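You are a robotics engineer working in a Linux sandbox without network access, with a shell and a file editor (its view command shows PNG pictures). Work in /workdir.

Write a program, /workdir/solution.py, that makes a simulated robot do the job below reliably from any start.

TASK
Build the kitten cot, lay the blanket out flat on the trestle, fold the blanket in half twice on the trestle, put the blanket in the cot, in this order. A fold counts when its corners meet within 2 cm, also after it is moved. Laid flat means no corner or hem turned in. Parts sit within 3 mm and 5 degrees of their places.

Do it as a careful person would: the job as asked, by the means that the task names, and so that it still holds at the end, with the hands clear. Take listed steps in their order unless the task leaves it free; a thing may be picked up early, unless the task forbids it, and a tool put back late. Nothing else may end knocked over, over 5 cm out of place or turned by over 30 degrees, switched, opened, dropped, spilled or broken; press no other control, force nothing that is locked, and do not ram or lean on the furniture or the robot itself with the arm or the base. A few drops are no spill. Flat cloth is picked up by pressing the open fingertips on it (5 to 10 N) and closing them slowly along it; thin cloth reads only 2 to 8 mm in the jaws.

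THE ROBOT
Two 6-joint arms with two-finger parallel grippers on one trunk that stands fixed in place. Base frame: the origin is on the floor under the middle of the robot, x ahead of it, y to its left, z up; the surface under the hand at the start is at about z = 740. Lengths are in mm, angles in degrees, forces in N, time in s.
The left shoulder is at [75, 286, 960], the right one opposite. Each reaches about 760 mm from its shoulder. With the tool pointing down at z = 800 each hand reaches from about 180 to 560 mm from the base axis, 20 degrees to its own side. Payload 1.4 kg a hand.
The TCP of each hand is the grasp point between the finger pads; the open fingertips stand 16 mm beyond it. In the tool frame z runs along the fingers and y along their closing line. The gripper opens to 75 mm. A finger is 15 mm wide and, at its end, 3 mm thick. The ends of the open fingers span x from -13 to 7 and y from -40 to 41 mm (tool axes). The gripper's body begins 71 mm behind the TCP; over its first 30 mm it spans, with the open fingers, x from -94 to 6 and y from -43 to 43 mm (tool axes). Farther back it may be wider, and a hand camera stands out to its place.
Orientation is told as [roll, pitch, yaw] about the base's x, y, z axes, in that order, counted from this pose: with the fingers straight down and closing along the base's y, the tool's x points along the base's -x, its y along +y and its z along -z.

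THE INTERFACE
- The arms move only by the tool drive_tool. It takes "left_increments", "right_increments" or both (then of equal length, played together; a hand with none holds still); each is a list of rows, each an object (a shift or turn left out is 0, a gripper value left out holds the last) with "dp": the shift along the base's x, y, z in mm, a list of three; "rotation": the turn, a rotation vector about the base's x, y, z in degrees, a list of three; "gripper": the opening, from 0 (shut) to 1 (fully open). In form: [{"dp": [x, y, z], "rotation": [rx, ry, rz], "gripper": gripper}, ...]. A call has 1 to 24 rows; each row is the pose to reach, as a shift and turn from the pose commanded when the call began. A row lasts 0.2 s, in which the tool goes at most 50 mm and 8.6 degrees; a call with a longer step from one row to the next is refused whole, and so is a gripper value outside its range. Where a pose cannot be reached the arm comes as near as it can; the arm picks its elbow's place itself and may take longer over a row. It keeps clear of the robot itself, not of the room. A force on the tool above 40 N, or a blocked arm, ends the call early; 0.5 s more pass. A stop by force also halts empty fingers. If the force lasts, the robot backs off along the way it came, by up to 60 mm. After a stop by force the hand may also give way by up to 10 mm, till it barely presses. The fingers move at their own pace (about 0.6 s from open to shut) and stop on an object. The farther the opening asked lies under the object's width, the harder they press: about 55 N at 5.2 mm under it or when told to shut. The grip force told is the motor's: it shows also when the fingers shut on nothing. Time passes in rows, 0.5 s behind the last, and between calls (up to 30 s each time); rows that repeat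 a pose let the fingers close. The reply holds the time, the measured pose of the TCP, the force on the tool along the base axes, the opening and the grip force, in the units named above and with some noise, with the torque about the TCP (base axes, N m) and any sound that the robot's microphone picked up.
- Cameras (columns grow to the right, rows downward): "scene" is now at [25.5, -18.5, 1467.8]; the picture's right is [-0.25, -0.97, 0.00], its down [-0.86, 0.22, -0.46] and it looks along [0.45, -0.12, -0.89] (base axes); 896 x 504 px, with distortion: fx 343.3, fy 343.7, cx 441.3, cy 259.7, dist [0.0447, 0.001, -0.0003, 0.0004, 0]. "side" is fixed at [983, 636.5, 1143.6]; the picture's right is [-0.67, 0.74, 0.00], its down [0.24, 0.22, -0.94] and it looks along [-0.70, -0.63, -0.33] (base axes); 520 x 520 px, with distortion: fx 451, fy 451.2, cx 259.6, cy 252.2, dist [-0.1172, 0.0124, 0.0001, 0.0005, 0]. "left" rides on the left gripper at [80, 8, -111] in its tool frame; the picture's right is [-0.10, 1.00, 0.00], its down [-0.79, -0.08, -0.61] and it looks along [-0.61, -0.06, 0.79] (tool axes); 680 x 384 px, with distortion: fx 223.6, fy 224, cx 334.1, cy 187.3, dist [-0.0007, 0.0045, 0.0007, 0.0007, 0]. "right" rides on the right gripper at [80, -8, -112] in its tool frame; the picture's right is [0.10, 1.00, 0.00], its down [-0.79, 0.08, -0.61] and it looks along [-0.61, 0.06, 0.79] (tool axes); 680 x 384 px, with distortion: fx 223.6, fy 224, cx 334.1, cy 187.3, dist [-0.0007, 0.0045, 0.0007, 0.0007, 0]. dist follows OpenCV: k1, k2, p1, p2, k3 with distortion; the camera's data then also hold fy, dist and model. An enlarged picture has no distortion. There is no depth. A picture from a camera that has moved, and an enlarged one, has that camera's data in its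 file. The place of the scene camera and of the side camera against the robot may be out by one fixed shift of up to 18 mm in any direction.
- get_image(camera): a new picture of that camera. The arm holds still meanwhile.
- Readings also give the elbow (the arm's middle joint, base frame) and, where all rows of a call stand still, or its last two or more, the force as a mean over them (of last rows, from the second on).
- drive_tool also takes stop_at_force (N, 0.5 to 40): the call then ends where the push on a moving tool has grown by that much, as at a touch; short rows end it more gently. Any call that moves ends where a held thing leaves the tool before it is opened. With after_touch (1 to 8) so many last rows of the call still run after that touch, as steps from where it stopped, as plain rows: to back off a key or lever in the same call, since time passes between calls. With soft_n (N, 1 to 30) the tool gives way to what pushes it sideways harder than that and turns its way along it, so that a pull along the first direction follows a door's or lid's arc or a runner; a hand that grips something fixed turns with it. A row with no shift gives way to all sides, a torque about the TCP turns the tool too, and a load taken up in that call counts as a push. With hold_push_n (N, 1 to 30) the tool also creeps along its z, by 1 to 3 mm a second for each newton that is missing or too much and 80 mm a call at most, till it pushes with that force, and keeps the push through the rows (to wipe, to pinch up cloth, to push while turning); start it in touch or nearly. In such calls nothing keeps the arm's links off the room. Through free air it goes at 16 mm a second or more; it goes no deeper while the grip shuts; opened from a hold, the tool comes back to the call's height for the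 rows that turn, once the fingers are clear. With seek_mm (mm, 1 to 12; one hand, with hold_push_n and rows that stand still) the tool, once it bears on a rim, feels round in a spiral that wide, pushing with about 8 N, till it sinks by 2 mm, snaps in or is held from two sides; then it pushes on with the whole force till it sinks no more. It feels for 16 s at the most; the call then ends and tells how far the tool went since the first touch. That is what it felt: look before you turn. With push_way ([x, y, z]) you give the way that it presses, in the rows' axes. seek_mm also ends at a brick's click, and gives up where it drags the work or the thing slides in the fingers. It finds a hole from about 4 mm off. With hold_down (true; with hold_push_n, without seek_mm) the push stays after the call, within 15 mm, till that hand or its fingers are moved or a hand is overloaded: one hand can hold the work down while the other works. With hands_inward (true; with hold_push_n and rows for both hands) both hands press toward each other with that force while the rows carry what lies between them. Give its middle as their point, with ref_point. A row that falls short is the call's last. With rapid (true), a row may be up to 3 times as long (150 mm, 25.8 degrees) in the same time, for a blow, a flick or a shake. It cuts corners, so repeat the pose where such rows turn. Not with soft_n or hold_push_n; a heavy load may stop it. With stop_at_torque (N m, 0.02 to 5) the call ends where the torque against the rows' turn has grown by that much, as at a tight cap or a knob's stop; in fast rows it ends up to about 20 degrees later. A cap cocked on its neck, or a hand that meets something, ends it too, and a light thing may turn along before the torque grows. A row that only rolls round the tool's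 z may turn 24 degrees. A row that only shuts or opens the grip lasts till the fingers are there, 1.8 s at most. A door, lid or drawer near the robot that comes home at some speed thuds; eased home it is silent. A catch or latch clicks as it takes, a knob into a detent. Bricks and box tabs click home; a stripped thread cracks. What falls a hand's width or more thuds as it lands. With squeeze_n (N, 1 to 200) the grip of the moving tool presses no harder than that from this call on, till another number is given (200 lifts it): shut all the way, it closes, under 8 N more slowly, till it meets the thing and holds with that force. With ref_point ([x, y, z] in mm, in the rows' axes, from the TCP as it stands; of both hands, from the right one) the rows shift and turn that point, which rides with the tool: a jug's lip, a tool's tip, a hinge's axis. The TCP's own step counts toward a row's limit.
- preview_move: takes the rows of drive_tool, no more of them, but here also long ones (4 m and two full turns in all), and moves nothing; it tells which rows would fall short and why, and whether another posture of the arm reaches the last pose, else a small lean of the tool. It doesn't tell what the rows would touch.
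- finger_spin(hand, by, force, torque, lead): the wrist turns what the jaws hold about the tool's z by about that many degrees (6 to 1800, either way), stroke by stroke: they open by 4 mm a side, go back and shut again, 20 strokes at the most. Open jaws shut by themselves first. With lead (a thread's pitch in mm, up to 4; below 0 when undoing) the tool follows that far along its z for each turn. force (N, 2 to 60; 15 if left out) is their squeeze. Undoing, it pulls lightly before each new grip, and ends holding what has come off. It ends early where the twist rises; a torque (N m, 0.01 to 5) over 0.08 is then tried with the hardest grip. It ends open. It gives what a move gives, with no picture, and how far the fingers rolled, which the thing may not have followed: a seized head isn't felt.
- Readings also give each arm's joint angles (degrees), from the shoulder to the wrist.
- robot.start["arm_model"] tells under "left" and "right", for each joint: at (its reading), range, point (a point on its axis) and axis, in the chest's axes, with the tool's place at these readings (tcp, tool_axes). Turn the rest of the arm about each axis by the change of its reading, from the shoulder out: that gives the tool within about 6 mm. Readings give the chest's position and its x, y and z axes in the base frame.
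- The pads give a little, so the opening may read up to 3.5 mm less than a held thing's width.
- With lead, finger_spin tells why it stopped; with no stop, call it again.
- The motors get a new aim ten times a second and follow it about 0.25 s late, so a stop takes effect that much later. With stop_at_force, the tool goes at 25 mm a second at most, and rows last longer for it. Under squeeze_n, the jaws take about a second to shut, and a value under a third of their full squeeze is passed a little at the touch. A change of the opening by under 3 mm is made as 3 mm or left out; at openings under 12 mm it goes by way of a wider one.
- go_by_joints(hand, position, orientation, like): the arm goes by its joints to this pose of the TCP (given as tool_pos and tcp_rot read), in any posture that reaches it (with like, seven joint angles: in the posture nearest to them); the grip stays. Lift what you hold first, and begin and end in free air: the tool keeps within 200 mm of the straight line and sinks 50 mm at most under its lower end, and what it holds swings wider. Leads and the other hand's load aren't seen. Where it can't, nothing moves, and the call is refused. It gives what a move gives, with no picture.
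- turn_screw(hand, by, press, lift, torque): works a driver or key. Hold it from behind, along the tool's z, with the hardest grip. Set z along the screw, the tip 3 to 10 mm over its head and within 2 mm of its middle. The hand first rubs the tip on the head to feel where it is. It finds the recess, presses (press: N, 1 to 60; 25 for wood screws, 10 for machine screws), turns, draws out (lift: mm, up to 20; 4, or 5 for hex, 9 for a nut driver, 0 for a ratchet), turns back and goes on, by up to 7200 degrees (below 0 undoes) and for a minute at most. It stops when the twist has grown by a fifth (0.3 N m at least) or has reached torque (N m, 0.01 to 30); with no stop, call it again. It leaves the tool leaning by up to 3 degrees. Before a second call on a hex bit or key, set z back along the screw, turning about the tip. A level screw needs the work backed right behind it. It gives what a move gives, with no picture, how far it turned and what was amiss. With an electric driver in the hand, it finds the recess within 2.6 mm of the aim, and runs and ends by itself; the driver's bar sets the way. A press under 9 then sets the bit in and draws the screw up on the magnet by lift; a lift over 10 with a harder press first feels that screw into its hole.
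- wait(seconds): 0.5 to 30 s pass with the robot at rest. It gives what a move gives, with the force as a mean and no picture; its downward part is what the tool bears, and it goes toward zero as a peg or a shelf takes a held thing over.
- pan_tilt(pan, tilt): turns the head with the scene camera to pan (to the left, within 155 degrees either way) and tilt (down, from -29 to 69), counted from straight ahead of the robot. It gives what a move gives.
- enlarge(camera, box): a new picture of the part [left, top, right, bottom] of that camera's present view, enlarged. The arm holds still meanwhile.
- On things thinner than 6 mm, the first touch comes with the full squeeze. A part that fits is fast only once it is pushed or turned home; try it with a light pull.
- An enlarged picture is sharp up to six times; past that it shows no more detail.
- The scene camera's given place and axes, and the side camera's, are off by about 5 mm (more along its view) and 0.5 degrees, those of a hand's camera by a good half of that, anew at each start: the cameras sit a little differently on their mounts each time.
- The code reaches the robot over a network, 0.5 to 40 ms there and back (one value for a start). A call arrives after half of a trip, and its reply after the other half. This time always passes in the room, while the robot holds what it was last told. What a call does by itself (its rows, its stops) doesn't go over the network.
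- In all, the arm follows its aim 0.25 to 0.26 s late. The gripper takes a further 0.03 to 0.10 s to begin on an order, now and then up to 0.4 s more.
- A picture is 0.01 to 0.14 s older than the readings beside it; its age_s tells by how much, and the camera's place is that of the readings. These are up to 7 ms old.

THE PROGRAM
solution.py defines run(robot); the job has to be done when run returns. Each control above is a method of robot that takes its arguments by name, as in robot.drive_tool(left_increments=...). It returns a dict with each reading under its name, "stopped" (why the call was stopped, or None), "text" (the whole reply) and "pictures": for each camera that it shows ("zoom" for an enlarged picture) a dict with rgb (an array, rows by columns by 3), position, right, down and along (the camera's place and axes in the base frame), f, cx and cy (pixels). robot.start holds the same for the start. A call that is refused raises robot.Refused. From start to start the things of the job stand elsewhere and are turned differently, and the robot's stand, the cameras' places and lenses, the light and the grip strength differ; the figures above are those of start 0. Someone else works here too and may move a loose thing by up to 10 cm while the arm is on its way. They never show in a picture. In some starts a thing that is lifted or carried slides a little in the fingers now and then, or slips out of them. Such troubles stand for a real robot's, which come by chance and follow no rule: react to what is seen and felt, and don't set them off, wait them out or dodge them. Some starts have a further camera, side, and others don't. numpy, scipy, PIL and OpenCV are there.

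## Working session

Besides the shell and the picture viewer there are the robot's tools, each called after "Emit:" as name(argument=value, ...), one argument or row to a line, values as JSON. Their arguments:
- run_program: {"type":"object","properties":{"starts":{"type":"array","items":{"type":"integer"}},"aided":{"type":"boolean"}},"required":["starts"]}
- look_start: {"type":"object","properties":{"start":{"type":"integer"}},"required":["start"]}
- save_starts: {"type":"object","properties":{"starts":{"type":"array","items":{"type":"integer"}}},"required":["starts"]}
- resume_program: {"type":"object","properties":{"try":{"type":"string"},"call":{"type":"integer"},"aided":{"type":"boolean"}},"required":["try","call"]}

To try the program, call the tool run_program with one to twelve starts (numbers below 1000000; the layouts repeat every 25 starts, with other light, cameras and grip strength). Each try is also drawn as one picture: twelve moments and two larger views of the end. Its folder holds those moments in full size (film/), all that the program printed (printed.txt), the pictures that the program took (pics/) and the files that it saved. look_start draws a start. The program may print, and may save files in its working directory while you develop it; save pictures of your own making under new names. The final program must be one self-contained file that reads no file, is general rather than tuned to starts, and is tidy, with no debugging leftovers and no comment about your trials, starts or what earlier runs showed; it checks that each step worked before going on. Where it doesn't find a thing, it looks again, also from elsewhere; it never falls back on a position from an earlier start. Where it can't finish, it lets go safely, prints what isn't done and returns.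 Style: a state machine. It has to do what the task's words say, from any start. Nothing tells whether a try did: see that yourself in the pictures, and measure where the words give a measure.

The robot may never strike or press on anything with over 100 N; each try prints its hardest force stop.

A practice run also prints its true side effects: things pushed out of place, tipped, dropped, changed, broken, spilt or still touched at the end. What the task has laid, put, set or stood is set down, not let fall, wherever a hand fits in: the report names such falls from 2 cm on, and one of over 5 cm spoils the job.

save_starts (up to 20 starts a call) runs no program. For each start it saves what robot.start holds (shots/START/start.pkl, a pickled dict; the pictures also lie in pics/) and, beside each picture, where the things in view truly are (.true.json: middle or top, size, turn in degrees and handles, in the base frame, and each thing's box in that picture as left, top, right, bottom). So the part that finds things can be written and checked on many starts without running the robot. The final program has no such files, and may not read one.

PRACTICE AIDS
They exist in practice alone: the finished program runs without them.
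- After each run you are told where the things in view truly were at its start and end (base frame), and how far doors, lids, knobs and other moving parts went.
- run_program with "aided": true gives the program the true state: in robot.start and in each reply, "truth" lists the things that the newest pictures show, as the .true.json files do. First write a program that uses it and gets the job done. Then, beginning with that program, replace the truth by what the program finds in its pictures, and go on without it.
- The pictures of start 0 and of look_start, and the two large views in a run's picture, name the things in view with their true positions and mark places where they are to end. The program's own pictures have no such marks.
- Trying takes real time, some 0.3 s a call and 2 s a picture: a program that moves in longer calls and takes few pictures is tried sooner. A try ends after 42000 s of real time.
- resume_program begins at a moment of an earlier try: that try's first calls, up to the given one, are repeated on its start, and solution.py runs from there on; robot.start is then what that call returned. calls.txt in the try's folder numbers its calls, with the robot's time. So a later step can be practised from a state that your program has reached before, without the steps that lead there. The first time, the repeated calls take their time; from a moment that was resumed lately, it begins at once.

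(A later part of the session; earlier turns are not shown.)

```bash
cd /workdir && cat src/d_rig.py
```

```text
# ---------------------------------------------------------------- the robot

class Trouble(Exception):
    """A step did not work out."""


class Calibration:
    """How an arm's readings differ from where it is: a shift, and a zero and a gain for each joint."""

    SPREAD = np.r_[12, 12, 6, 0.5, 0.5, 0.5, 3, 3, 3, np.full(6, 0.008)]
    MIDDLE = np.array([0, 30, 90, 40, 0, 0])

    def __init__(self, hand, values=np.zeros(15)):
        self.hand, self.values = hand, values

    def _error(self, joints):
        return self.values[3:9] + self.values[9:] * (joints - self.MIDDLE)

    def joints(self, told):
        joints = solve_arm(self.hand, shift(self.values[:3]) @ told)[0]
        return joints + self._error(joints)

    def told(self, joints):
        return shift(-self.values[:3]) @ tool_pose(self.hand, joints - self._error(joints))


class Rig:
    """Moves the arms to absolute poses and takes pictures, both corrected by what it has measured."""

    ROW_MM, ROW_DEGREES, ROWS = 46.0, 7.8, 24
    STIFFNESS = np.array([80.0, 80.0, 80.0, 10.0, 10.0, 10.0]) * 1000

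    def __init__(self, robot):
        self.robot = robot
        self.reading = robot.start
        self.calibration = {hand: Calibration(hand) for hand in HANDS}
        self.bias = unbiased(HANDS)
        self.command = {hand: self.told(hand) for hand in HANDS}
        self.sent, self.goal, self.queue = dict(self.command), dict(self.command), []
        self.opening = {hand: self.gap(hand) for hand in HANDS}
        self.load = {hand: () for hand in HANDS}
        self.gains, self.correction = np.ones(3), np.eye(4)
        self.view = Picture(robot.start["pictures"]["scene"])
        self.hand_views = {hand: Picture(robot.start["pictures"][hand], correction=inverse(self.told(hand)))
                           for hand in HANDS}

    def told(self, hand):
        rotation = Rotation.from_euler("xyz", self.reading[hand + "_tcp_rot"], True).as_matrix()
        return frame(rotation @ DOWN, self.reading[hand + "_tool_pos"])

    def solve(self, hand, poses):
        joints, slack = solve_arm(hand, poses)
        return joints, np.minimum(slack, solve_arm(hand, self.calibration[hand].told(joints))[1])

    def joints(self, hand):
        return self.calibration[hand].joints(self.told(hand))

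    def pose(self, hand):
        return tool_pose(hand, self.joints(hand))

    def gap(self, hand):
        return self.reading[hand + "_finger_gap"]

    def posture(self, hand):
        return solve_arm(hand, self.goal[hand])[0]

    def balls(self, hand):
        return arm_balls(hand, self.posture(hand), self.opening[hand], self.load[hand])

    def lean(self, hand, force):
        """The bias with which the soft joints push with a force at the fingertips."""
        tips = tip(tool_pose(hand, self.posture(hand) + np.r_[np.zeros((1, 6)), 0.1 * np.eye(6)]))
        return self.bias[hand] + np.degrees((tips[1:] - tips[0]) / np.radians(0.1) @ force / self.STIFFNESS)

    def play(self, paths, grips=None, pace=1.0, bias=None, rows=1, more=False, **options):
        """Plays joint paths of equal length together, easing in and out.

        grips gives a hand's opening, or its openings spread over the move; bias the joint angles
        by which the command is to lie past the path's end. With more, the move goes out with the next one.
        """
        bias = {hand: (bias or {}).get(hand, self.bias[hand]) for hand in paths}
        motor, effort = {}, 1e-6
        for hand, path in paths.items():
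            aims = solve_arm(hand, self.calibration[hand].told(path))[0]
            first = solve_arm(hand, self.command[hand])[0] - aims[0]
            motor[hand] = np.clip(aims + np.linspace(first, bias[hand], len(path)), *MOTOR_RANGE[hand].T)
            poses = tool_pose(hand, motor[hand])
            turns = Rotation.from_matrix(poses[1:, :3, :3] @ poses[:-1, :3, :3].swapaxes(1, 2)).magnitude()
            effort = np.maximum.reduce([effort + 0 * turns, np.degrees(turns) / self.ROW_DEGREES,
                                        norm(np.diff(poses[:, :3, 3], axis=0)) / self.ROW_MM / pace,
                                        np.abs(np.diff(motor[hand], axis=0)).max(1) / 12.0])
        spent = np.r_[0, np.cumsum(effort)]
        rows = max(rows, int(np.ceil(spent[-1] + min(2.0, 1.5 * np.sqrt(spent[-1])))))
        speeds = np.minimum(np.minimum(np.arange(1, rows + 1), np.arange(rows, 0, -1)), 3)
        while spent[-1] * speeds.max() / speeds.sum() > 1:
            speeds = np.insert(speeds, len(speeds) // 2, speeds.max())
        marks = spent[-1] * np.cumsum(speeds) / speeds.sum()
        rows = [{} for _ in marks]
        for hand, path in paths.items():
            track = tool_pose(hand, np.stack([np.interp(marks, spent, q) for q in motor[hand].T], 1))
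            grip = np.ravel((grips or {}).get(hand, self.opening[hand]))
            openings = np.interp(np.linspace(0, 1, len(marks) + 1)[1:], np.linspace(0, 1, len(grip)), grip)
            for row, pose, opening in zip(rows, track, openings):
                row[hand] = pose, opening
            self.command[hand], self.opening[hand] = rows[-1][hand]
            self.goal[hand], self.bias[hand] = tool_pose(hand, path[-1]), bias[hand]
        self.queue += rows
        while self.queue and not more:
            self._send(options)

    def _send(self, options):
        rows, self.queue = self.queue[:self.ROWS], self.queue[self.ROWS:]
        hands = [hand for hand in HANDS if any(hand in row for row in rows)]
        increments = {}
        for hand in hands:
            start, step = self.sent[hand], {"dp": [0, 0, 0]}
            for row in rows:
                if hand in row:
                    pose, opening = row[hand]
                    step = {"dp": (pose[:3, 3] - start[:3, 3]).round(3).tolist(),
                            "rotation": turn_vector(pose[:3, :3] @ start[:3, :3].T).round(3).tolist(),
                            "gripper": float(np.clip(opening / 75.0, 0, 1))}
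                    self.sent[hand] = pose
                increments.setdefault(hand + "_increments", []).append(step)
        self.reading = self.robot.drive_tool(**increments, **options)
        if self.reading["stopped"]:
            self.queue = []
            for hand in hands:
                self.sent[hand], self.goal[hand], self.bias[hand] = self.told(hand), self.pose(hand), np.zeros(6)
            self.command = dict(self.sent)
            raise Trouble("a move was stopped: %s" % self.reading["stopped"])

    def move(self, goals, grips=None, **options):
        """Moves hands in straight lines, each to a pose or through equally many poses."""
        self.play({hand: solve_arm(hand, dense([self.goal[hand], *np.reshape(goal, (-1, 4, 4))]))[0]
                   for hand, goal in goals.items()}, grips, **options)

    def stay(self, hands, grips=None, **options):
        self.move({hand: self.goal[hand] for hand in hands}, grips, **options)

    def sag(self, hands, share=1.0):
        """The bias that takes out what leaves the hands off their goals."""
        return {hand: np.clip(self.bias[hand] + share * (self.posture(hand) - self.joints(hand)),
                              -MOST_BIAS, MOST_BIAS) for hand in hands}

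    def settle(self, hands, tolerance=2.0, rounds=3):
        probes = np.array([(0, 0, 16), (60, 0, 0), (0, 60, 0)])
        for _ in range(rounds):
            off = [hand for hand in hands
                   if norm(apply(self.goal[hand], probes) - apply(self.pose(hand), probes)).max() > tolerance]
            if off:
                self.stay(off, bias=self.sag(off))

    def detours(self, hand, start, end):
        """Pairs of postures to pass on the way: the straight way first, then ever wider ones."""
        rng, thirds, ends = np.random.default_rng(0), np.linspace(start, end, 4)[1:3], tool_pose(hand, np.array([start, end]))
        yield thirds
        for attempt in range(1, 300):
            lift = np.array([0, -1, -0.3, 0, 0, 0]) * min(attempt, 4) * 6
            stray = (rng.normal(size=6) + 0.5 * rng.normal(size=(2, 6))) * min(max(attempt - 4, 0) ** 0.7 * 2, 40)
            stops = np.clip(thirds + lift + stray, *(MOTOR_RANGE[hand] + (6, -6)).T)
            yield stops
            aside = shift(rng.normal((0, 0, 40), min(30 + 2 * attempt, 110), (2, 3)))
            joints, slack = self.solve(hand, aside @ ends @ shift(-50 * EZ))
            yield np.where(slack[:, None] > 5, joints, stops)

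    def route(self, hand, end, boxes, opening, margin):
        """A clear joint path to a posture; None if there is none."""
        start, other = self.posture(hand), self.balls(OTHER[hand])

        def room(path):
            balls = arm_balls(hand, path, opening, self.load[hand])
            return np.minimum(clearance(balls, boxes), between(balls, other))

        shares = np.linspace(0, 1, 49)
        ends = np.minimum(room(np.array([start, end])) - 2, margin)
        needed = np.interp(shares, [0, 0.25, 0.75, 1], [ends[0], margin, margin, ends[1]])
        if between(arm_balls(hand, end, opening), other) < -15:
            return None
        for stops in self.detours(hand, start, end):
            path = np.stack([np.interp(shares, np.linspace(0, 1, 4), q) for q in np.r_[[start], stops, [end]].T], 1)
            wrists = arm_points(hand, path)[0][:, 3] - ARM_BASE[hand]
            ahead = wrists[:, 0] * np.cos(np.radians(path[:, 0])) + wrists[:, 1] * np.sin(np.radians(path[:, 0]))
            if ahead.min() > min(80, ahead[0] - 1, ahead[-1] - 1) and (room(path) >= needed).all():
                return path
        return None if margin < 15 else self.route(hand, end, boxes, opening, margin / 2)

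    def travel(self, goals, boxes, grips=None, **options):
        """Takes hands through free air to poses, together where their ways are clear of each other."""
        openings = {**self.opening, **(grips or {})}
        paths = {hand: self.route(hand, solve_arm(hand, pose)[0], boxes, openings[hand], 26) for hand, pose in goals.items()}
        paths = {hand: path for hand, path in paths.items() if path is not None}
        if not paths:
            raise Trouble("no clear way for the arm")
        if len(paths) == 2:
            gaps = between(*(arm_balls(hand, paths[hand], 75, self.load[hand]) for hand in HANDS))
            if gaps.min() < min(15, gaps[0] - 2, gaps[-1] - 2):
                paths.popitem()
        self.play(paths, grips, bias=unbiased(hand for hand in paths if not len(self.load[hand])), **options)
        if len(paths) < len(goals):
            self.travel({hand: pose for hand, pose in goals.items() if hand not in paths}, boxes, grips, **options)

    def look(self):
        self.view = Picture(self.robot.get_image(camera="scene")["pictures"]["scene"], self.gains, self.correction)
        return self.view

    def close_up(self, points, margin=4, camera="scene"):
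        view, gains, correction = self.view, self.gains, self.correction
        if camera in HANDS:
            view, gains, correction = self.hand_views[camera], 1.0, self.pose(camera) @ inverse(self.told(camera))
            points = apply(inverse(self.pose(camera)), points)
        pixels = view.pixels(points)
        low = np.clip(pixels.min(0) - margin, 0, view.size - 20)
        high = np.clip(pixels.max(0) + margin, low + 20, view.size)
        reply = self.robot.enlarge(camera=camera, box=[int(v) for v in np.r_[low, high]])
        return Picture(reply["pictures"]["zoom"], gains, correction)


def unbiased(hands):
    return {hand: np.zeros(6) for hand in hands}


def dense(poses, steps=8):
    """Tool poses between the given ones, with the fingertips going in straight lines."""
    ends = np.asarray(poses) @ shift(TIP)
    between_them = [blend(a, b, (i + 1) / steps) for a, b in zip(ends, ends[1:]) for i in range(steps)]
    return np.array([ends[0]] + between_them) @ shift(-TIP)
```

```bash
cd /workdir && cat src/e_survey.py
```

```text
# ---------------------------------------------------------------- finding the things

HAND_MARKS = np.array([(0, 38, 0), (0, -38, 0), (86, 0, -120)], float)
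STANDING = ((0.01, 0.01, 5), (20, 20, 0.05))
RESTS = [np.array(q, float) for q in ((135, 35, 55, 80, 0, 0), (-15, 5, 80, 75, 0, 0), (100, -12, 95, 80, 0, 0))]


def rest_pose(hand, which=0):
    return tool_pose(hand, RESTS[which] * (SIDE[hand], 1, 1, 1, 1, 1))


def colour_masks(picture):
    red, blue = tints(picture.rgb)
    light = cv2.GaussianBlur(picture.rgb[..., 1], (0, 0), 0.8)
    green = (red < -0.11) & (blue > -0.42) & (blue < -0.04)
    level = np.median(light[green]) if green.any() else 100.0
    return {"green": green, "lawn": (red < 0) & (blue < -0.45),
            "wood": (red > 0.13) & (red < 0.5) & (blue < -0.3),
            "cloth": (red > 0.17) & (blue > -0.14) & (red + blue > 0.17),
            "white": (np.abs(red - 0.02) < 0.11) & (blue > -0.26) & (light > min(1.05 * level, 150))}


def largest(mask, share=1.0):
    """The largest patch of a mask, with those that have a given share of its size."""
    labels = ndimage.label(mask)[0]
    sizes = np.bincount(labels.ravel(), mask.ravel())
    return (sizes >= max(share * sizes.max(), 1))[labels]


def opened(mask, size):
    return cv2.morphologyEx(mask.view(np.uint8), cv2.MORPH_OPEN, np.ones((size, size), np.uint8)).view(bool)


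class Outline:
    """The blanket's silhouette, laid onto the trestle: points 2 mm apart, counter-clockwise."""

    def __init__(self, picture, on_table, needed=True, level=TABLE_Z + 4):
        self.picture, self.points = picture, np.zeros((0, 3))
        mask = opened(colour_masks(picture)["cloth"], 3).view(np.uint8)
        mask = cv2.morphologyEx(mask, cv2.MORPH_CLOSE, np.ones((3, 3), np.uint8))
        rims = [picture.on_level(rim[:, 0], level) for rim in
                cv2.findContours(mask, cv2.RETR_EXTERNAL, cv2.CHAIN_APPROX_NONE)[0] if len(rim) > 60]
        rims = [rim for rim in rims if on_table(rim).mean() > 0.5 and abs(enclosed(rim)) > 8000]
        if rims:
            rim = max(rims, key=lambda rim: abs(enclosed(rim)))
            rim = ndimage.gaussian_filter1d(rim if enclosed(rim) > 0 else rim[::-1], 1.5, axis=0, mode="wrap")
            rim = np.r_[rim, rim[:1]]
            run = np.r_[0, np.cumsum(norm(np.diff(rim, axis=0)))]
            self.points = np.stack([np.interp(np.arange(0, run[-1] - 1, 2.0), run, c) for c in rim.T], 1)
            self.area = enclosed(self.points)
        elif needed:
            raise Trouble("the blanket is not in sight")

    def tips(self):
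        """The points where the outline sticks out, the most corner-like first."""
        points, tips = self.points, []
        bend = turning(points, 12)
        for index in np.flatnonzero((bend == ndimage.maximum_filter1d(bend, 21, mode="wrap")) & (bend > 35)):
            near = (index + np.arange(-4, 5)) % len(points)
            tips.append(Tip(points, near[np.argmax(turning(points, 4)[near])]))
        return sorted(tips, key=lambda tip: -tip.score)


class Tip:
    """A point of an outline, with the two edges that meet there and how much it looks like a true corner."""

    def __init__(self, points, index):
        self.index, self.point = index, points[index]
        arms = [points[(index + way * np.arange(2, 16)) % len(points)] for way in (1, -1)]
        self.edges = unit([arm[-4:].mean(0) - arm[:4].mean(0) for arm in arms])
        self.inward = heading(self.edges.sum(0))
        self.angle = np.degrees(np.arccos(self.edges[0] @ self.edges[1]))
        self.bow = max(np.abs(np.cross(edge, arm - arm.mean(0))[:, 2]).max() for edge, arm in zip(self.edges, arms))
        self.score = np.exp(-((self.angle - 88) / 22) ** 2 - (self.bow / 1.5) ** 2)


def turning(points, span):
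    """By how many degrees a closed line turns left over a span of points on either side."""
    before, after = points - np.roll(points, span, 0), np.roll(points, -span, 0) - points
    return np.degrees(np.arctan2(np.cross(before, after)[:, 2], (before * after).sum(1)))


def enclosed(points):
    return np.cross(points, np.roll(points, -1, 0))[:, 2].sum() / 2


class Scene:
    """Where the things of the job are, as far as they have been seen."""

    def __init__(self, rig):
        self.rig = rig
        self.table = self.table_size = self.cot = self.leaflet = self.rack = self.heap = None
        self.boards, self.seated, self.sightings = {}, [], {hand: [] for hand in HANDS}

    def boxes(self, *left_out):
        items = [(pose, np.concatenate(BOARDS[name])) for name, pose in self.boards.items() if name not in left_out]
        if self.cot is not None and "cot" not in left_out:
            items += [(self.cot, part) for part in COT_BOXES]
        if self.heap is not None and "blanket" not in left_out:
            items.append(self.heap)
        if self.rack is not None and "rack" not in left_out:
            items.append((self.rack, RACK))
        if self.leaflet is not None and "leaflet" not in left_out:
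            items.append((self.leaflet @ frame(turn(EX, -26.6)), block((-210, 210), (0, 110), (0, 297))))
        return BODY + Boxes(items + ([] if "table" in left_out else TABLE_TOP.items))

    def rest(self, hands=HANDS, which=0):
        self.rig.travel({hand: rest_pose(hand, which) for hand in hands}, self.boxes())

    def step_aside(self, hands, points):
        """Moves arms as little as it takes for the head camera to see the points."""
        rig, goals = self.rig, {}
        for hand in hands:
            if sight(rig.view.eye, points, rig.balls(hand)).min() > 12:
                continue
            now = rig.posture(hand)
            joints = np.array([(SIDE[hand] * swing, *bends, 0, np.clip(now[5] + SIDE[hand] * swing - now[0], -100, 100))
                               for swing in range(-40, 146, 5)
                               for bends in ((-12, 110, 70), (10, 95, 65), (35, 60, 70), (60, 30, 60))], float)
            balls = arm_balls(hand, joints)
            costs = (np.abs(joints - now).max(1) + 6 * np.maximum(15 - sight(rig.view.eye, points, balls).min(1), 0)
                     + 1e3 * (np.minimum(clearance(balls, self.boxes()), between(balls, rig.balls(OTHER[hand]))) < 35))
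            goals[hand] = tool_pose(hand, joints[np.argmin(costs)])
        if goals:
            rig.travel(goals, self.boxes())

    def make_way(self, hand, poses):
        """Takes the other arm out of the way of a hand that is to go to these poses."""
        rig = self.rig
        balls = arm_balls(hand, solve_arm(hand, np.asarray(poses))[0], load=rig.load[hand])
        for which in (2, 0):
            if between(balls, rig.balls(OTHER[hand])).min() < 80:
                self.rest([OTHER[hand]], which)

    def close_up(self, subject, points, camera="scene"):
        """A close-up of the cot or of a board, in which the robot and the other boards count as hidden."""
        rig = self.rig
        picture = rig.close_up(points, 8, camera)
        solids = [apply(pose, part * (1.02, 1.6, 1.03)) for name, pose in self.boards.items() if name != subject
                  for part in BOARDS[name]]
        for hand in HANDS:
            if subject == "cot" and len(rig.load[hand]):
                solids.append(apply(rig.pose(hand), rig.load[hand][:, None, :3] + block(*[(-8, 8)] * 3)).reshape(-1, 3))
            picture.hidden |= shade(picture, arm_balls(hand, rig.joints(hand), rig.gap(hand)), 3 if hand == camera else 9)
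        picture.hidden |= fill(picture, solids + ([] if camera in HANDS else [BEAM + 3 * EX]))
        return picture

    def view_from(self, hand, name, pose):
        """Views of a board over the cot by a hand's camera, whose place is taken from the cot."""
        solids = [apply(pose, part) for part in BOARDS[name]]
        picture = self.close_up(name, np.concatenate([apply(self.cot, COT_RIM), *solids]), hand)
        seen, support = fit_shape([(picture, wooden(picture), COT)], self.cot, (25, 8), (1, 6), solids)
        trace("view", support, (inverse(self.cot) @ seen)[:3, 3], turn_vector((inverse(self.cot) @ seen)[:3, :3]))
        if support < 0.5:
            return []
        picture.pose = self.cot @ inverse(seen) @ picture.pose
        face = [part[part[:, 1] * apply(inverse(pose), picture.eye)[1] > 0] for part in BOARDS[name]]
        return [(picture, looks(picture), parts) for parts in (face, BOARDS[name])]

    def see_board(self, name, guess, loose, lookout=None):
        """The pose of a board near a guess, or None; a second view may come from the lookout hand."""
        picture = self.close_up(name, apply(guess, np.concatenate(BOARDS[name])))
        picture.hidden |= fill(picture, [apply(pose, solid) for pose, solid in ((self.rack, RACK), (self.leaflet, LEAFLET[0]))
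                                         if pose is not None])
        views = [(picture, colourless(picture), BOARDS[name])] + (self.view_from(lookout, name, guess) if lookout else [])
        sides = [apply(self.cot, part) for part in COT_BOXES[1:]]
        for picture, _, _ in views:
            picture.hidden |= fill(picture, [side for side in sides if apply(inverse(guess), side)[:, 2].max() > 0
                                             and guess[2, 3] < TABLE_Z + POST_TOP + 25])
        pose, support = fit_shape(views, guess, (24, 6), loose)
        trace("board", name, support, (inverse(guess) @ pose)[:3, 3], turn_vector((inverse(guess) @ pose)[:3, :3]), board=name, pose=inverse(self.cot) @ pose, show=(picture, BOARDS[name], pose))
        return pose if support > (0.7 if len(views) > 1 else 0.55) else None

    def balance_colours(self):
        """Scales the colours so that the robot's own grey beam has none."""
        view = self.rig.view
        pixels = view.pixels(block(np.linspace(60, 135, 12), np.linspace(-200, 200, 40), [900]))
        colour = np.median(sample(cv2.blur(view.rgb, (5, 5)), pixels[view.shows(pixels, 3)]), 0)
        if np.isfinite(colour).all():
            self.rig.gains = self.rig.gains * np.clip(colour[1] / colour, 0.8, 1.25)

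    def find_table(self, view):
        top = largest(opened(colour_masks(view)["green"], 5), 0.06)
        if top.sum() < 0.04 * top.size:
            return False
        rim = np.concatenate(cv2.findContours(top.view(np.uint8), cv2.RETR_EXTERNAL, cv2.CHAIN_APPROX_NONE)[0])
        centre, size, angle = cv2.minAreaRect(view.on_level(rim[:, 0], TABLE_Z)[:, :2].astype(np.float32))
        angle += 90 * (size[0] > size[1])
        angle += 180 * (toward(angle)[:2] @ centre < 0)
        self.table, self.table_size = frame(turn(EZ, angle), at_height(centre, TABLE_Z)), np.sort(size)
        return True

    def face_table(self):
        """Turns the head to the trestle, where it then stays."""
        rig = self.rig
        for pan in (None, 0, 50, -50):
            if pan is not None:
                rig.reading = rig.robot.pan_tilt(pan=pan, tilt=55)
            if self.find_table(rig.look()):
                ahead = unit(at_height(self.table[:3, 3], 0)) + self.table[:3, 0]
                rig.reading = rig.robot.pan_tilt(pan=float(heading(ahead)) - 4, tilt=55)
                if self.find_table(rig.look()):
                    return
        raise Trouble("the trestle is not in sight")

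    def places(self, step, inset):
        x, y = self.table_size / 2 - inset
        return apply(self.table, block(np.arange(-x, x, step), np.arange(-y, y, step), [0]))

    def evidence(self, colour, hidden=()):
        """+1 where the head camera shows a colour, -1 where it shows another, 0 where it can't tell."""
        view = self.rig.view
        masks = colour_masks(view)
        against = np.any([mask for name, mask in masks.items() if name not in (colour, "wood")], 0)
        unseen = fill(view, [BEAM, *hidden])
        for hand in HANDS:
            unseen |= shade(view, self.rig.balls(hand), 6)
            shoulder, elbow = arm_points(hand, self.rig.joints(hand))[0][:2]
            unseen |= shade(view, (np.linspace(shoulder, elbow, 8), np.full(8, 40)))
        return (masks[colour].astype(np.float32) - against) * ~unseen

    def find_cot(self):
        """Measures the cot where it was last seen, or else searches the trestle for it."""
        for guess in (self.cot, None):
            if guess is None:
                guess, _ = search_shape(self.rig.look(), COT, self.evidence("wood"), self.places(30, 120),
                                        np.arange(0, 180, 10))
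                old = self.table[:3, 0] if self.cot is None else self.cot[:3, 1]
                guess = guess @ frame(turn(EZ, 180 * (guess[:3, 1] @ old < 0)))
            picture = self.close_up("cot", apply(guess, np.concatenate(COT)))
            guess, support = fit_shape([(picture, wooden(picture), COT)], guess, (30, 10),
                                       (2, 20) if self.cot is None else STANDING)
            trace("cot", guess[:3, 3], heading(guess[:3, 0]), support)
            if support > 0.5:
                self.cot = guess
                self.boards.update({name: guess @ SEATS[name] for name in self.seated})
                return
        raise Trouble("the cot is not in sight")

    def level_camera(self):
        """Corrects the head camera so that the cot stands level on the trestle."""
        rig = self.rig
        change = shift(rig.view.eye) @ frame(turn(np.degrees(np.cross(self.cot[:3, 2], EZ)))) @ shift(-rig.view.eye)
        change = shift(0, 0, TABLE_Z - (change @ self.cot)[2, 3]) @ change
        rig.correction, rig.view.pose, self.cot = (change @ pose for pose in (rig.correction, rig.view.pose, self.cot))

    def find_leaflet(self):
        view = self.rig.view
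        yaws = heading(self.table[:3, 0]) - 90 + np.arange(-48, 49, 8)
        pose, score = search_shape(view, LEAFLET, self.evidence("white"), self.places(25, 130), yaws)
        if score > 0.4:
            pose, support = fit_shape([(view, colourless(view), LEAFLET)], pose, (40, 12), STANDING)
            trace("leaflet", pose[:3, 3], heading(pose[:3, 0]), score, support)
            self.leaflet = pose

    def find_rack(self, names):
        """Finds the rack by the boards that still stand in it."""
        parts = [apply(RACK_SLOT[name], part) for name in names for part in BOARDS[name]]
        hidden = [] if self.leaflet is None else [apply(self.leaflet, LEAFLET[0] * (1.04, 1.1, 1.03) + (0, -8, 0))]
        hidden += [apply(pose, part) for name, pose in self.boards.items() if name not in names for part in BOARDS[name]]
        view = self.rig.view
        evidence = self.evidence("white", hidden)
        evidence *= fill(view, [apply(self.table, block(*[(-s / 2 + 8, s / 2 - 8) for s in self.table_size], [0]))])
        places = self.places(14, 60)
        near = cv2.dilate(opened(evidence > 0, 2).view(np.uint8), np.ones((31, 31), np.uint8))
        places = places[sample(near, view.pixels(places + 50 * EZ)) > 0]
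        if not len(places):
            return False
        pose, score = search_shape(view, parts, evidence, places, np.arange(0, 360, 6))
        picture = self.rig.close_up(apply(pose, np.concatenate(parts)), 8)
        pose, support = fit_shape([(picture, colourless(picture), parts)], pose, (14, 5), ((0.2, 0.2, 4), (15, 15, 1)))
        trace("rack", pose[:3, 3], heading(pose[:3, 0]), score, support)
        if support > 0.55:
            self.rack = pose
            self.boards.update({name: pose @ RACK_SLOT[name] for name in names})
        return support > 0.55

    def seek_rack(self, names):
        for which in range(len(RESTS)):
            if which:
                self.rest(which=which)
                self.rig.look()
            if self.find_rack(names):
                return
        raise Trouble("the boards are not in sight")

    def see_hand(self, hand, reach):
        """The pose of a hand as the head camera sees it, or None."""
        rig = self.rig
        pose = rig.pose(hand)
        parts, rest = gripper_shape(hand, rig.gap(hand))
        picture = rig.close_up(apply(pose, np.concatenate(parts)), 16)
        pose, support = fit_shape([(picture, dark_grey(picture), parts)], pose, (reach,), (3, 8),
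                                  [apply(pose, part) for part in rest])
        pose, support = fit_shape([(picture, dark_grey(picture), parts)], pose, (reach / 2, 5), (3, 8),
                                  [apply(pose, part) for part in rest])
        trace("hand", hand, pose[:3, 3] - rig.pose(hand)[:3, 3], support)
        return pose if support > 0.65 else None

    def showing_postures(self, hand, count):
        """Varied postures over the work in which the head camera sees the fingers and the hand's camera."""
        rig, eye, rng = self.rig, self.rig.view.eye, np.random.default_rng(count)
        spots = apply(self.table, rng.uniform((-330, -480, 60), (60, 420, 230), (40000, 3)))
        turns = Rotation.from_euler("xyz", rng.uniform(-1, 1, (len(spots), 3)) * (50, 60, 130), True).as_matrix()
        poses = frame(turns @ DOWN, spots)
        joints, slack = rig.solve(hand, poses)
        joints, poses = joints[slack > 12], poses[slack > 12]
        marks = apply(poses, HAND_MARKS)
        behind = eye + (marks - eye) * (eye[2] - TABLE_Z) / (eye[2] - marks[..., 2:])
        facing = np.einsum("nij,ni->nj", poses[:, :3, :3], unit(eye - poses[:, :3, 3]))
        centres, radii = arm_balls(hand, joints, fingers=False)
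        joints = joints[self.on_table(behind, 40).all(1)
                        & ((behind[..., 0] > 240) | (np.abs(behind[..., 1]) > 620)).all(1)
                        & (facing[:, 2] > -0.75) & (np.abs(facing[:, 1]) < 0.75)
                        & (sight(eye, behind, (centres[:, :-2], radii[:-2])).min(1) > 22)
                        & (sight(eye, behind, rig.balls(OTHER[hand])).min(1) > 30)
                        & (clearance(arm_balls(hand, joints), self.boxes()) > 40)]
        spread = np.c_[joints[:, 3:] * (1, 1, 0.5), tool_pose(hand, joints)[:, :3, 3] / 3]
        chosen = [np.argmin(norm(spread - spread.mean(0)))]
        while len(chosen) < count:
            nearest = np.min([norm(spread - spread[i]) for i in chosen], 0)
            chosen.append(np.argsort(nearest)[int(0.97 * len(nearest))])
        trace("postures", hand, len(joints))
        tour = [rig.joints(hand)]
        while chosen:
            tour.append(joints[chosen.pop(int(np.argmin(np.abs(joints[chosen] - tour[-1]).max(1))))])
        return tour[1:]

    def check_hand(self, hand, reach=14):
        """Adds a sighting of a hand, if there is one to be had, and refits its arm's calibration."""
        rig, seen = self.rig, self.see_hand(hand, reach)
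        if seen is None:
            return
        marks = apply(seen, HAND_MARKS)
        self.sightings[hand].append((rig.told(hand), marks))
        told, marks = map(np.array, zip(*self.sightings[hand]))
        rays = unit(marks - rig.view.eye)

        def misses(values):
            error = apply(tool_pose(hand, Calibration(hand, values).joints(told)), HAND_MARKS) - marks - 3.0 * rays
            error -= 0.7 * rays * (error * rays).sum(-1, keepdims=True)
            return np.r_[np.ravel(error / (1 + (error / 3) ** 2) ** 0.25) / 1.5, values / Calibration.SPREAD]

        fit = optimize.least_squares(misses, rig.calibration[hand].values, x_scale=Calibration.SPREAD)
        trace("calibration", hand, len(told), fit.x[:9], fit.cost)
        aim = rig.calibration[hand].told(rig.posture(hand))
        rig.calibration[hand] = Calibration(hand, fit.x)
        rig.goal[hand] = tool_pose(hand, rig.calibration[hand].joints(aim))

    def calibrate(self):
        """Shows each hand to the head camera in several postures."""
        rig = self.rig
        for hand in HANDS:
            for count in (7, 10):
                if len(self.sightings[hand]) < 5:
                    for posture in self.showing_postures(hand, count):
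                        rig.travel({hand: tool_pose(hand, posture)}, self.boxes(), {hand: 75}, more=True)
                        rig.stay([hand])
                        self.check_hand(hand, 40 if len(self.sightings[hand]) < 3 else 20)
            if len(self.sightings[hand]) < 4:
                raise Trouble("the %s hand was not seen well enough" % hand)
            self.rest([hand], 2)

    def find_blanket(self):
        """The blanket's outline, from a close-up of where it was or else from a search of the trestle."""
        rig = self.rig
        for search in (self.heap is None, True):
            if search:
                around = Outline(rig.look(), self.on_table).points
            else:
                around = apply(self.heap[0], self.heap[1] * (1, 1, 0))
            picture = rig.close_up(around, 14)
            outline = Outline(picture, self.on_table, search)
            if len(outline.points) and picture.shows(picture.pixels(outline.points), 3).all():
                break
        self.expect_blanket(outline.points)
        return outline

    def expect_blanket(self, points):
        centre, size, angle = cv2.minAreaRect(np.asarray(points)[:, :2].astype(np.float32))
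        self.heap = (frame(turn(EZ, angle), at_height(centre, TABLE_Z)),
                     block(*[(-s / 2, s / 2) for s in size], (0, 75)))

    def on_table(self, points, inset=0.0):
        return (np.abs(apply(inverse(self.table), points)[..., :2]) < self.table_size / 2 - inset).all(-1)

    def survey(self):
        self.balance_colours()
        self.rest()
        self.face_table()
        self.find_cot()
        self.level_camera()
        self.find_table(self.rig.view)
        self.find_leaflet()
        self.find_blanket()
        self.seek_rack(list(BOARDS))
        self.rest(which=2)
        self.calibrate()
```

```bash
cd /workdir && cat src/f_reach.py && cat dev/lib.py
```

```text
# ---------------------------------------------------------------- choosing the hand's attitude along a path

def attitudes(twists, sways, nods):
    """Turns of the tool about the vertical, about its closing line and across that line."""
    angles = block(twists, sways, nods)
    return angles, Rotation.from_euler("ZXY", angles[:, [0, 2, 1]], True).as_matrix() @ DOWN


LEVEL = attitudes(np.arange(-50, 51, 10), np.arange(-55, 56, 5), (-4, 0, 4))
FREE = attitudes(np.arange(-90, 91, 15), *[(-110, -95, -80, -65, -50, -36, -24, -12, 0, 12, 24, 36, 50, 65, 80, 95, 110)] * 2)


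class Station:
    """A point on a fingertip path.

    closing is the heading of the jaws' closing line and nod how far the fingers should point that way;
    care weighs leaving that attitude: by twisting, by swaying about the closing line and by nodding.
    """

    def __init__(self, point, closing, nod=0.0, care=(0.3, 0.3, 0.3), choices=FREE, opening=0.0, margin=12.0,
                 back=0.0):
        self.point, self.closing, self.nod, self.care = np.asarray(point, float), closing, nod, care
        self.choices, self.opening, self.margin, self.back = choices, opening, margin, back


WHY = []
def plan_path(rig, hand, stations, boxes, flip, start=None, others=None):
    """The best tool poses for a row of stations and their cost, or (None, inf).

    flip turns the hand by half a turn; others are the other arm's postures at these stations.
    """
    layers = []
    totals, before = np.zeros(1), None if start is None else start[None]
    for index, station in enumerate(stations):
        angles, turns = station.choices
        turns = turn(EZ, station.closing - 90) @ turns
        poses = frame(turns @ turn(EZ, 180 * flip), station.point - turns @ (TIP + station.back * EY))
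        joints, slack = rig.solve(hand, poses)
        costs = (((angles - (0, 0, station.nod)) * station.care / 20) ** 2).sum(1) + (np.maximum(14 - slack, 0) / 8) ** 2
        order = np.argsort(costs)
        order = order[slack[order] > 4][:600]
        balls = arm_balls(hand, joints[order], station.opening)
        room = np.minimum(clearance(balls, boxes), clearance(arm_balls(hand, joints[order], fingers=False), TABLE_TOP))
        if others is not None:
            room = np.minimum(room, between(balls, arm_balls(OTHER[hand], others[index], station.opening)))
        room = np.minimum(room, 3 * (apply(poses[order], [(-96, 0, -45)])[:, 0, 2] - TABLE_Z - 10))
        costs[order] += (np.maximum(station.margin + 20 - room, 0) / 14) ** 2
        order = order[room > station.margin][:250]
        if not len(order):
            WHY.append((hand, flip, index, len(room), round(room.max(initial=-99))))
            return None, np.inf
        steps = np.zeros((1, len(order)))
        if before is not None:
            steps = (((joints[order] - before[:, None]) / 50) ** 2).sum(-1)
        layers.append((poses[order], np.argmin(totals[:, None] + steps, 0)))
        totals, before = (totals[:, None] + steps).min(0) + costs[order], joints[order]
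    path, best = [], np.argmin(totals)
    for poses, back in reversed(layers):
        path.insert(0, poses[best])
        best = back[best]
    return np.array(path), totals.min()


def plan_paths(rig, stations, boxes, flips=None):
    """Paths for one hand or for two that keep clear of each other: ({hand: poses}, {hand: flip}, cost).

    With flips given, the hands already hold something and go on from where they are.
    """
    def options(hand, others=None):
        return [plan_path(rig, hand, stations[hand], boxes, flip, rig.posture(hand) if flips else None, others) + (flip,)
                for flip in ([flips[hand]] if flips else (0, 1))]

    def summary(plans):
        return ({hand: plan[0] for hand, plan in plans.items()}, {hand: plan[2] for hand, plan in plans.items()},
                sum(plan[1] for plan in plans.values()))

    alone = {}
    for hand in stations:
        alone[hand] = min(options(hand), key=lambda plan: plan[1])
        if alone[hand][0] is None:
            return summary(alone)
    postures = {hand: solve_arm(hand, plan[0])[0] for hand, plan in alone.items()}
    if len(alone) == 1 or between(*(arm_balls(hand, postures[hand], 60) for hand in HANDS)).min() > 25:
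        return summary(alone)
    return min((summary({**alone, hand: min(options(hand, postures[OTHER[hand]]), key=lambda plan: plan[1])})
                for hand in HANDS), key=lambda plan: plan[2])
import glob,json,os,sys,pickle,time
for _f in sorted(glob.glob('/workdir/src/*.py')):
    exec(compile(open(_f).read(),_f,'exec'))
from PIL import Image
np.set_printoptions(precision=1,suppress=True,linewidth=170)
def load(path):
    d=json.load(open(path[:-4]+'.json')); d['rgb']=np.array(Image.open(path).convert('RGB'))
    p=Picture(d); p.path=path; return p
def save(path,img): Image.fromarray(np.asarray(img).astype(np.uint8)).save(path)
def mosaic(imgs,cols,path='/tmp/m.png',w=None):
    imgs=[np.dstack([i]*3) if i.ndim==2 else i for i in imgs]
    if w: imgs=[cv2.resize(i,(w,int(i.shape[0]*w/i.shape[1])),interpolation=cv2.INTER_AREA) for i in imgs]
    h=max(i.shape[0] for i in imgs);w=max(i.shape[1] for i in imgs);rows=-(-len(imgs)//cols)
    m=np.zeros((h*rows,w*cols,3),np.uint8)
    for k,i in enumerate(imgs): m[h*(k//cols):h*(k//cols)+i.shape[0],w*(k%cols):w*(k%cols)+i.shape[1]]=i
    save(path,m)
def label(img,t,at=(4,14)):
    cv2.putText(img,str(t),at,0,0.5,(0,0,0),3);cv2.putText(img,str(t),at,0,0.5,(255,255,0),1);return img
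def truth(s):
    d={}
    for s2 in (s%25,s%25+25):
        for f in glob.glob(f'/workdir/shots/{s2}/pics/*.true.json'):
            for o in json.load(open(f))['things']: d[o['name']]=o
    return d
import re
def start_no(): return int(re.search(r'start(\d+)',os.getcwd()).group(1))
def log(*a):
    with open('log.txt','a') as f: print(*a,file=f)
class Spy:
    """dev wrapper: logs every call and keeps truth"""
    def __init__(s,robot):
        s._r=robot; s.start=robot.start; s.Refused=robot.Refused; s.T={o['name']:o for o in robot.start.get('truth',[])}; s.n=0; s.t0=time.time()
        s.f=open('calls.pkl','wb'); SPY[0]=s; s.t=0
    def __getattr__(s,name):
        def call(**k):
            r=getattr(s._r,name)(**k); s.n+=1; s.t=r.get('t',s.t)
            s.T.update({o['name']:o for o in r.get('truth',[])})
            pickle.dump((s.n,name,k,{a:b for a,b in r.items() if a!='pictures'},time.time()-s.t0),s.f); s.f.flush()
            extra=[l for l in r['text'].split('\n') if not re.match(r'(t:|left_|right_|chest|head pan|taken|\S+ joints allow|[\d.]+ times)',l)]
            if extra or r['stopped']: log('   #',s.n,name,r.get('t'),extra)
            return r
        return call
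def box(c,size,yaw=0):
    return np.array([np.array(c)+turn(EZ,yaw)@(np.array(s)*size/2) for s in itertools.product((-1,1),repeat=3)])
def calls(d):
    out=[];f=open(d+'/calls.pkl','rb')
    try:
        while True: out.append(pickle.load(f))
    except Exception: return out
def pic(d):
    p=Picture.__new__(Picture); p.__dict__=dict(d); p.rgb=p.rgb.astype(np.float32); return p
def draw(p,parts,pose,img=None,col=(255,255,0),covers=()):
    img=u8(p) if img is None else img
    for u in outline(p,parts,pose,covers)[1]: cv2.circle(img,tuple((u*16).astype(int)),12,col,-1,cv2.LINE_AA,4)
    return img

def u8(p): return np.clip(p.rgb,0,255).astype(np.uint8)
SPY=[None]; _k=[0]
def fmt(x):
    if isinstance(x,(float,np.floating)): return f'{x:.2f}'
    return str(x)
def trace(*a,show=None,img=None,outline=None,hands=(),board=None,pose=None,keep=None):
    s=SPY[0]
    if s is None: print(*map(fmt,a)); return
    tag=''
    if keep is not None and KEEP[0]:
        pk=lambda p: {**p.__dict__,'rgb':u8(p)}
        pickle.dump(([pk(p) for p in keep[0]],*keep[1:],dict(s.T)),open(f'k{s.n:03d}.pkl','wb'))
    if board and s.T:
        if pose is None: s.get_image(camera='scene')
        if board in s.T:
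            o=s.T[board]; c=s.T['kitten cot'] if 'kitten cot' in s.T else s.T['cot']; C=frame(turn(EZ,c['yaw']),at_height(c.get('centre',c.get('top')),740)); mid=(0,0,o['size'][2]/2)
            t=apply(inverse(C),o['centre'])
            if pose is None: a+=('TRUE',t-apply(SEATS[board],mid),wrap(o['yaw']-c['yaw']),o['tilt'])
            else: a+=('ERR',apply(pose,mid)-t,wrap(heading(pose[:3,0])-o['yaw']+c['yaw']))
    if outline is not None:
        img=show_outline(outline,s.T); pickle.dump((s.n,outline.points,s.T.get('blanket')),open(f'o{s.n:03d}.pkl','wb'))
    if hands and VERBOSE[0]:
        ims=[np.asarray(s.get_image(camera=h)['pictures'][h]['rgb']).astype(np.uint8) for h in hands if h in s.start['pictures']]
        ims=[cv2.resize(i[120:384,190:490],(575,506),interpolation=cv2.INTER_CUBIC) if i.shape[0]==384 else cv2.resize(i,(506,506)) if i.shape[0]==520 else cv2.resize(i[:,150:750],(600,506)) for i in ims]
        img=np.concatenate(ims,1)
    if (outline is not None or hands) and 'blanket' in s.T: a=a+('TRUE',np.array(s.T['blanket']['own_corners']).astype(int).tolist(),s.T['blanket'].get('lies_open'))
    if show is not None or img is not None:
        _k[0]+=1; tag=f'd{_k[0]:03d}_{a[0]}.jpg'.replace(' ','_'); Image.fromarray(draw(*show) if img is None else img).save(tag,quality=88)
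    log(f'[{s.n} t={s.t} r={time.time()-s.t0:.0f}]',*map(fmt,a),tag)
def show_outline(o,T=None,marks=()):
    p=o.picture; im=u8(p)
    for u in p.pixels(o.points[::2]): cv2.circle(im,tuple((u*16).astype(int)),10,(255,255,0),-1,cv2.LINE_AA,4)
    for t in o.tips():
        u=p.pixels(t.point); cv2.circle(im,tuple(u.astype(int)),5,(0,255,255),1); label(im,f'{t.score:.2f}',tuple(p.pixels(t.point-22*toward(t.inward)).astype(int)-(14,-4)))
    if T is not None and 'blanket' in T:
        for i,c in enumerate(T['blanket']['own_corners']):
            u=p.pixels(c).astype(int); cv2.drawMarker(im,tuple(u),(255,255,255),cv2.MARKER_CROSS,12,1); cv2.putText(im,str(i),tuple(u+(5,-5)),0,0.7,(255,255,255),2)
    for m in marks: cv2.drawMarker(im,tuple(p.pixels(m).astype(int)),(0,0,255),cv2.MARKER_TILTED_CROSS,10,2)
    return im

VERBOSE=[True]; KEEP=[False]
import traceback
def guard(f):
    def run(robot):
        try: f(Spy(robot))
        except Exception as e:
            tb=traceback.extract_tb(e.__traceback__); log('EXC',repr(e)[:300],[(t.name,t.lineno) for t in tb[1:]])
    return run
class Ideal:
    """offline robot: goes exactly where told"""
    class Refused(Exception): pass
    def __init__(s,pan=-4):
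        s.P={h:rest_pose(h,2) for h in HANDS}; s.G={h:75. for h in HANDS}; s.t=0; s.rows=[]
        a=turn(EZ,pan)@turn(EY,55)
        s.start=s.r(); s.start['pictures']={'scene':dict(rgb=np.zeros((504,896,3)),position=[27,-3,1468],right=-a[:,1],down=-a[:,2],along=a[:,0],f=343,cx=448,cy=252)}
        for h in HANDS:
            R=s.P[h][:3,:3]; sd=SIDE[h]; s.start['pictures'][h]=dict(rgb=np.zeros((384,680,3)),position=apply(s.P[h],(80,8*sd,-111)),right=R@[-.1*sd,1,0],down=R@[-.79,-.08*sd,-.61],along=R@[-.61,-.06*sd,.79],f=224,cx=340,cy=192)
    def r(s):
        d={'stopped':None,'t':s.t,'text':''}
        for h in HANDS:
            d[h+'_tool_pos']=s.P[h][:3,3].copy(); d[h+'_tcp_rot']=Rotation.from_matrix(s.P[h][:3,:3]@DOWN).as_euler('xyz',True); d[h+'_finger_gap']=max(s.G[h],8); d[h+'_contact_force']=[0,0,0]
        return d
    def drive_tool(s,**k):
        for h in HANDS:
            if h+'_increments' in k:
                rows=k[h+'_increments']; P=s.P[h]; n=len(rows)
                for row in rows:
                    s.P[h]=frame(turn(row.get('rotation',[0,0,0]))@P[:3,:3],P[:3,3]+row['dp']); s.G[h]=row.get('gripper',s.G[h]/75)*75; s.rows.append((h,s.P[h]))
        s.t+=0.2*n+0.5
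        return s.r()
def offline(s):
    L=pickle.load(open('/workdir/dev/layouts.pkl','rb'))[s]
    g=Rig(Ideal(heading(L['table'][:3,0])-4)); sc=Scene(g)
    sc.table,sc.table_size,sc.cot,sc.rack,sc.leaflet=L['table'],np.array([740.,1380]),L['cot'],L['rack'],L['leaflet']
    sc.boards={n:sc.rack@RACK_SLOT[n] for n in BOARDS}; sc.expect_blanket(truth(s)['blanket']['corners'])
    return g,sc
def sub(f,a,b):
    f='/workdir/src/'+[x for x in os.listdir('/workdir/src') if x.startswith(f)][0]; s=open(f).read(); assert s.count(a)==1,(f,s.count(a),a); open(f,'w').write(s.replace(a,b))
def prepared(robot):
    """dev: survey, cached per start number"""
    g=Rig(robot); sc=Scene(g); f=f'/workdir/dev/cache/{start_no()}.pkl'
    if os.path.exists(f):
        d=pickle.load(open(f,'rb')); sc.__dict__.update(d['scene']); g.gains,g.correction=d['gains'],d['correction']
        for h in HANDS: g.calibration[h]=Calibration(h,d['cal'][h]); g.goal[h]=g.pose(h)
        g.reading=robot.pan_tilt(pan=d['pan'],tilt=55); sc.rest(which=2); g.look()
    else:
        sc.survey(); pan=[c[2]['pan'] for c in calls('.') if c[1]=='pan_tilt'][-1]
        pickle.dump(dict(scene={k:v for k,v in sc.__dict__.items() if k!='rig'},gains=g.gains,correction=g.correction,cal={h:g.calibration[h].values for h in HANDS},pan=pan),open(f,'wb'))
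    return g,sc
def cut(f,a,b,new):
    f='/workdir/src/'+[x for x in os.listdir('/workdir/src') if x.startswith(f)][0]; s=open(f).read(); i=s.index(a); j=s.index(b,i) if b else len(s); open(f,'w').write(s[:i]+new+s[j:])
```

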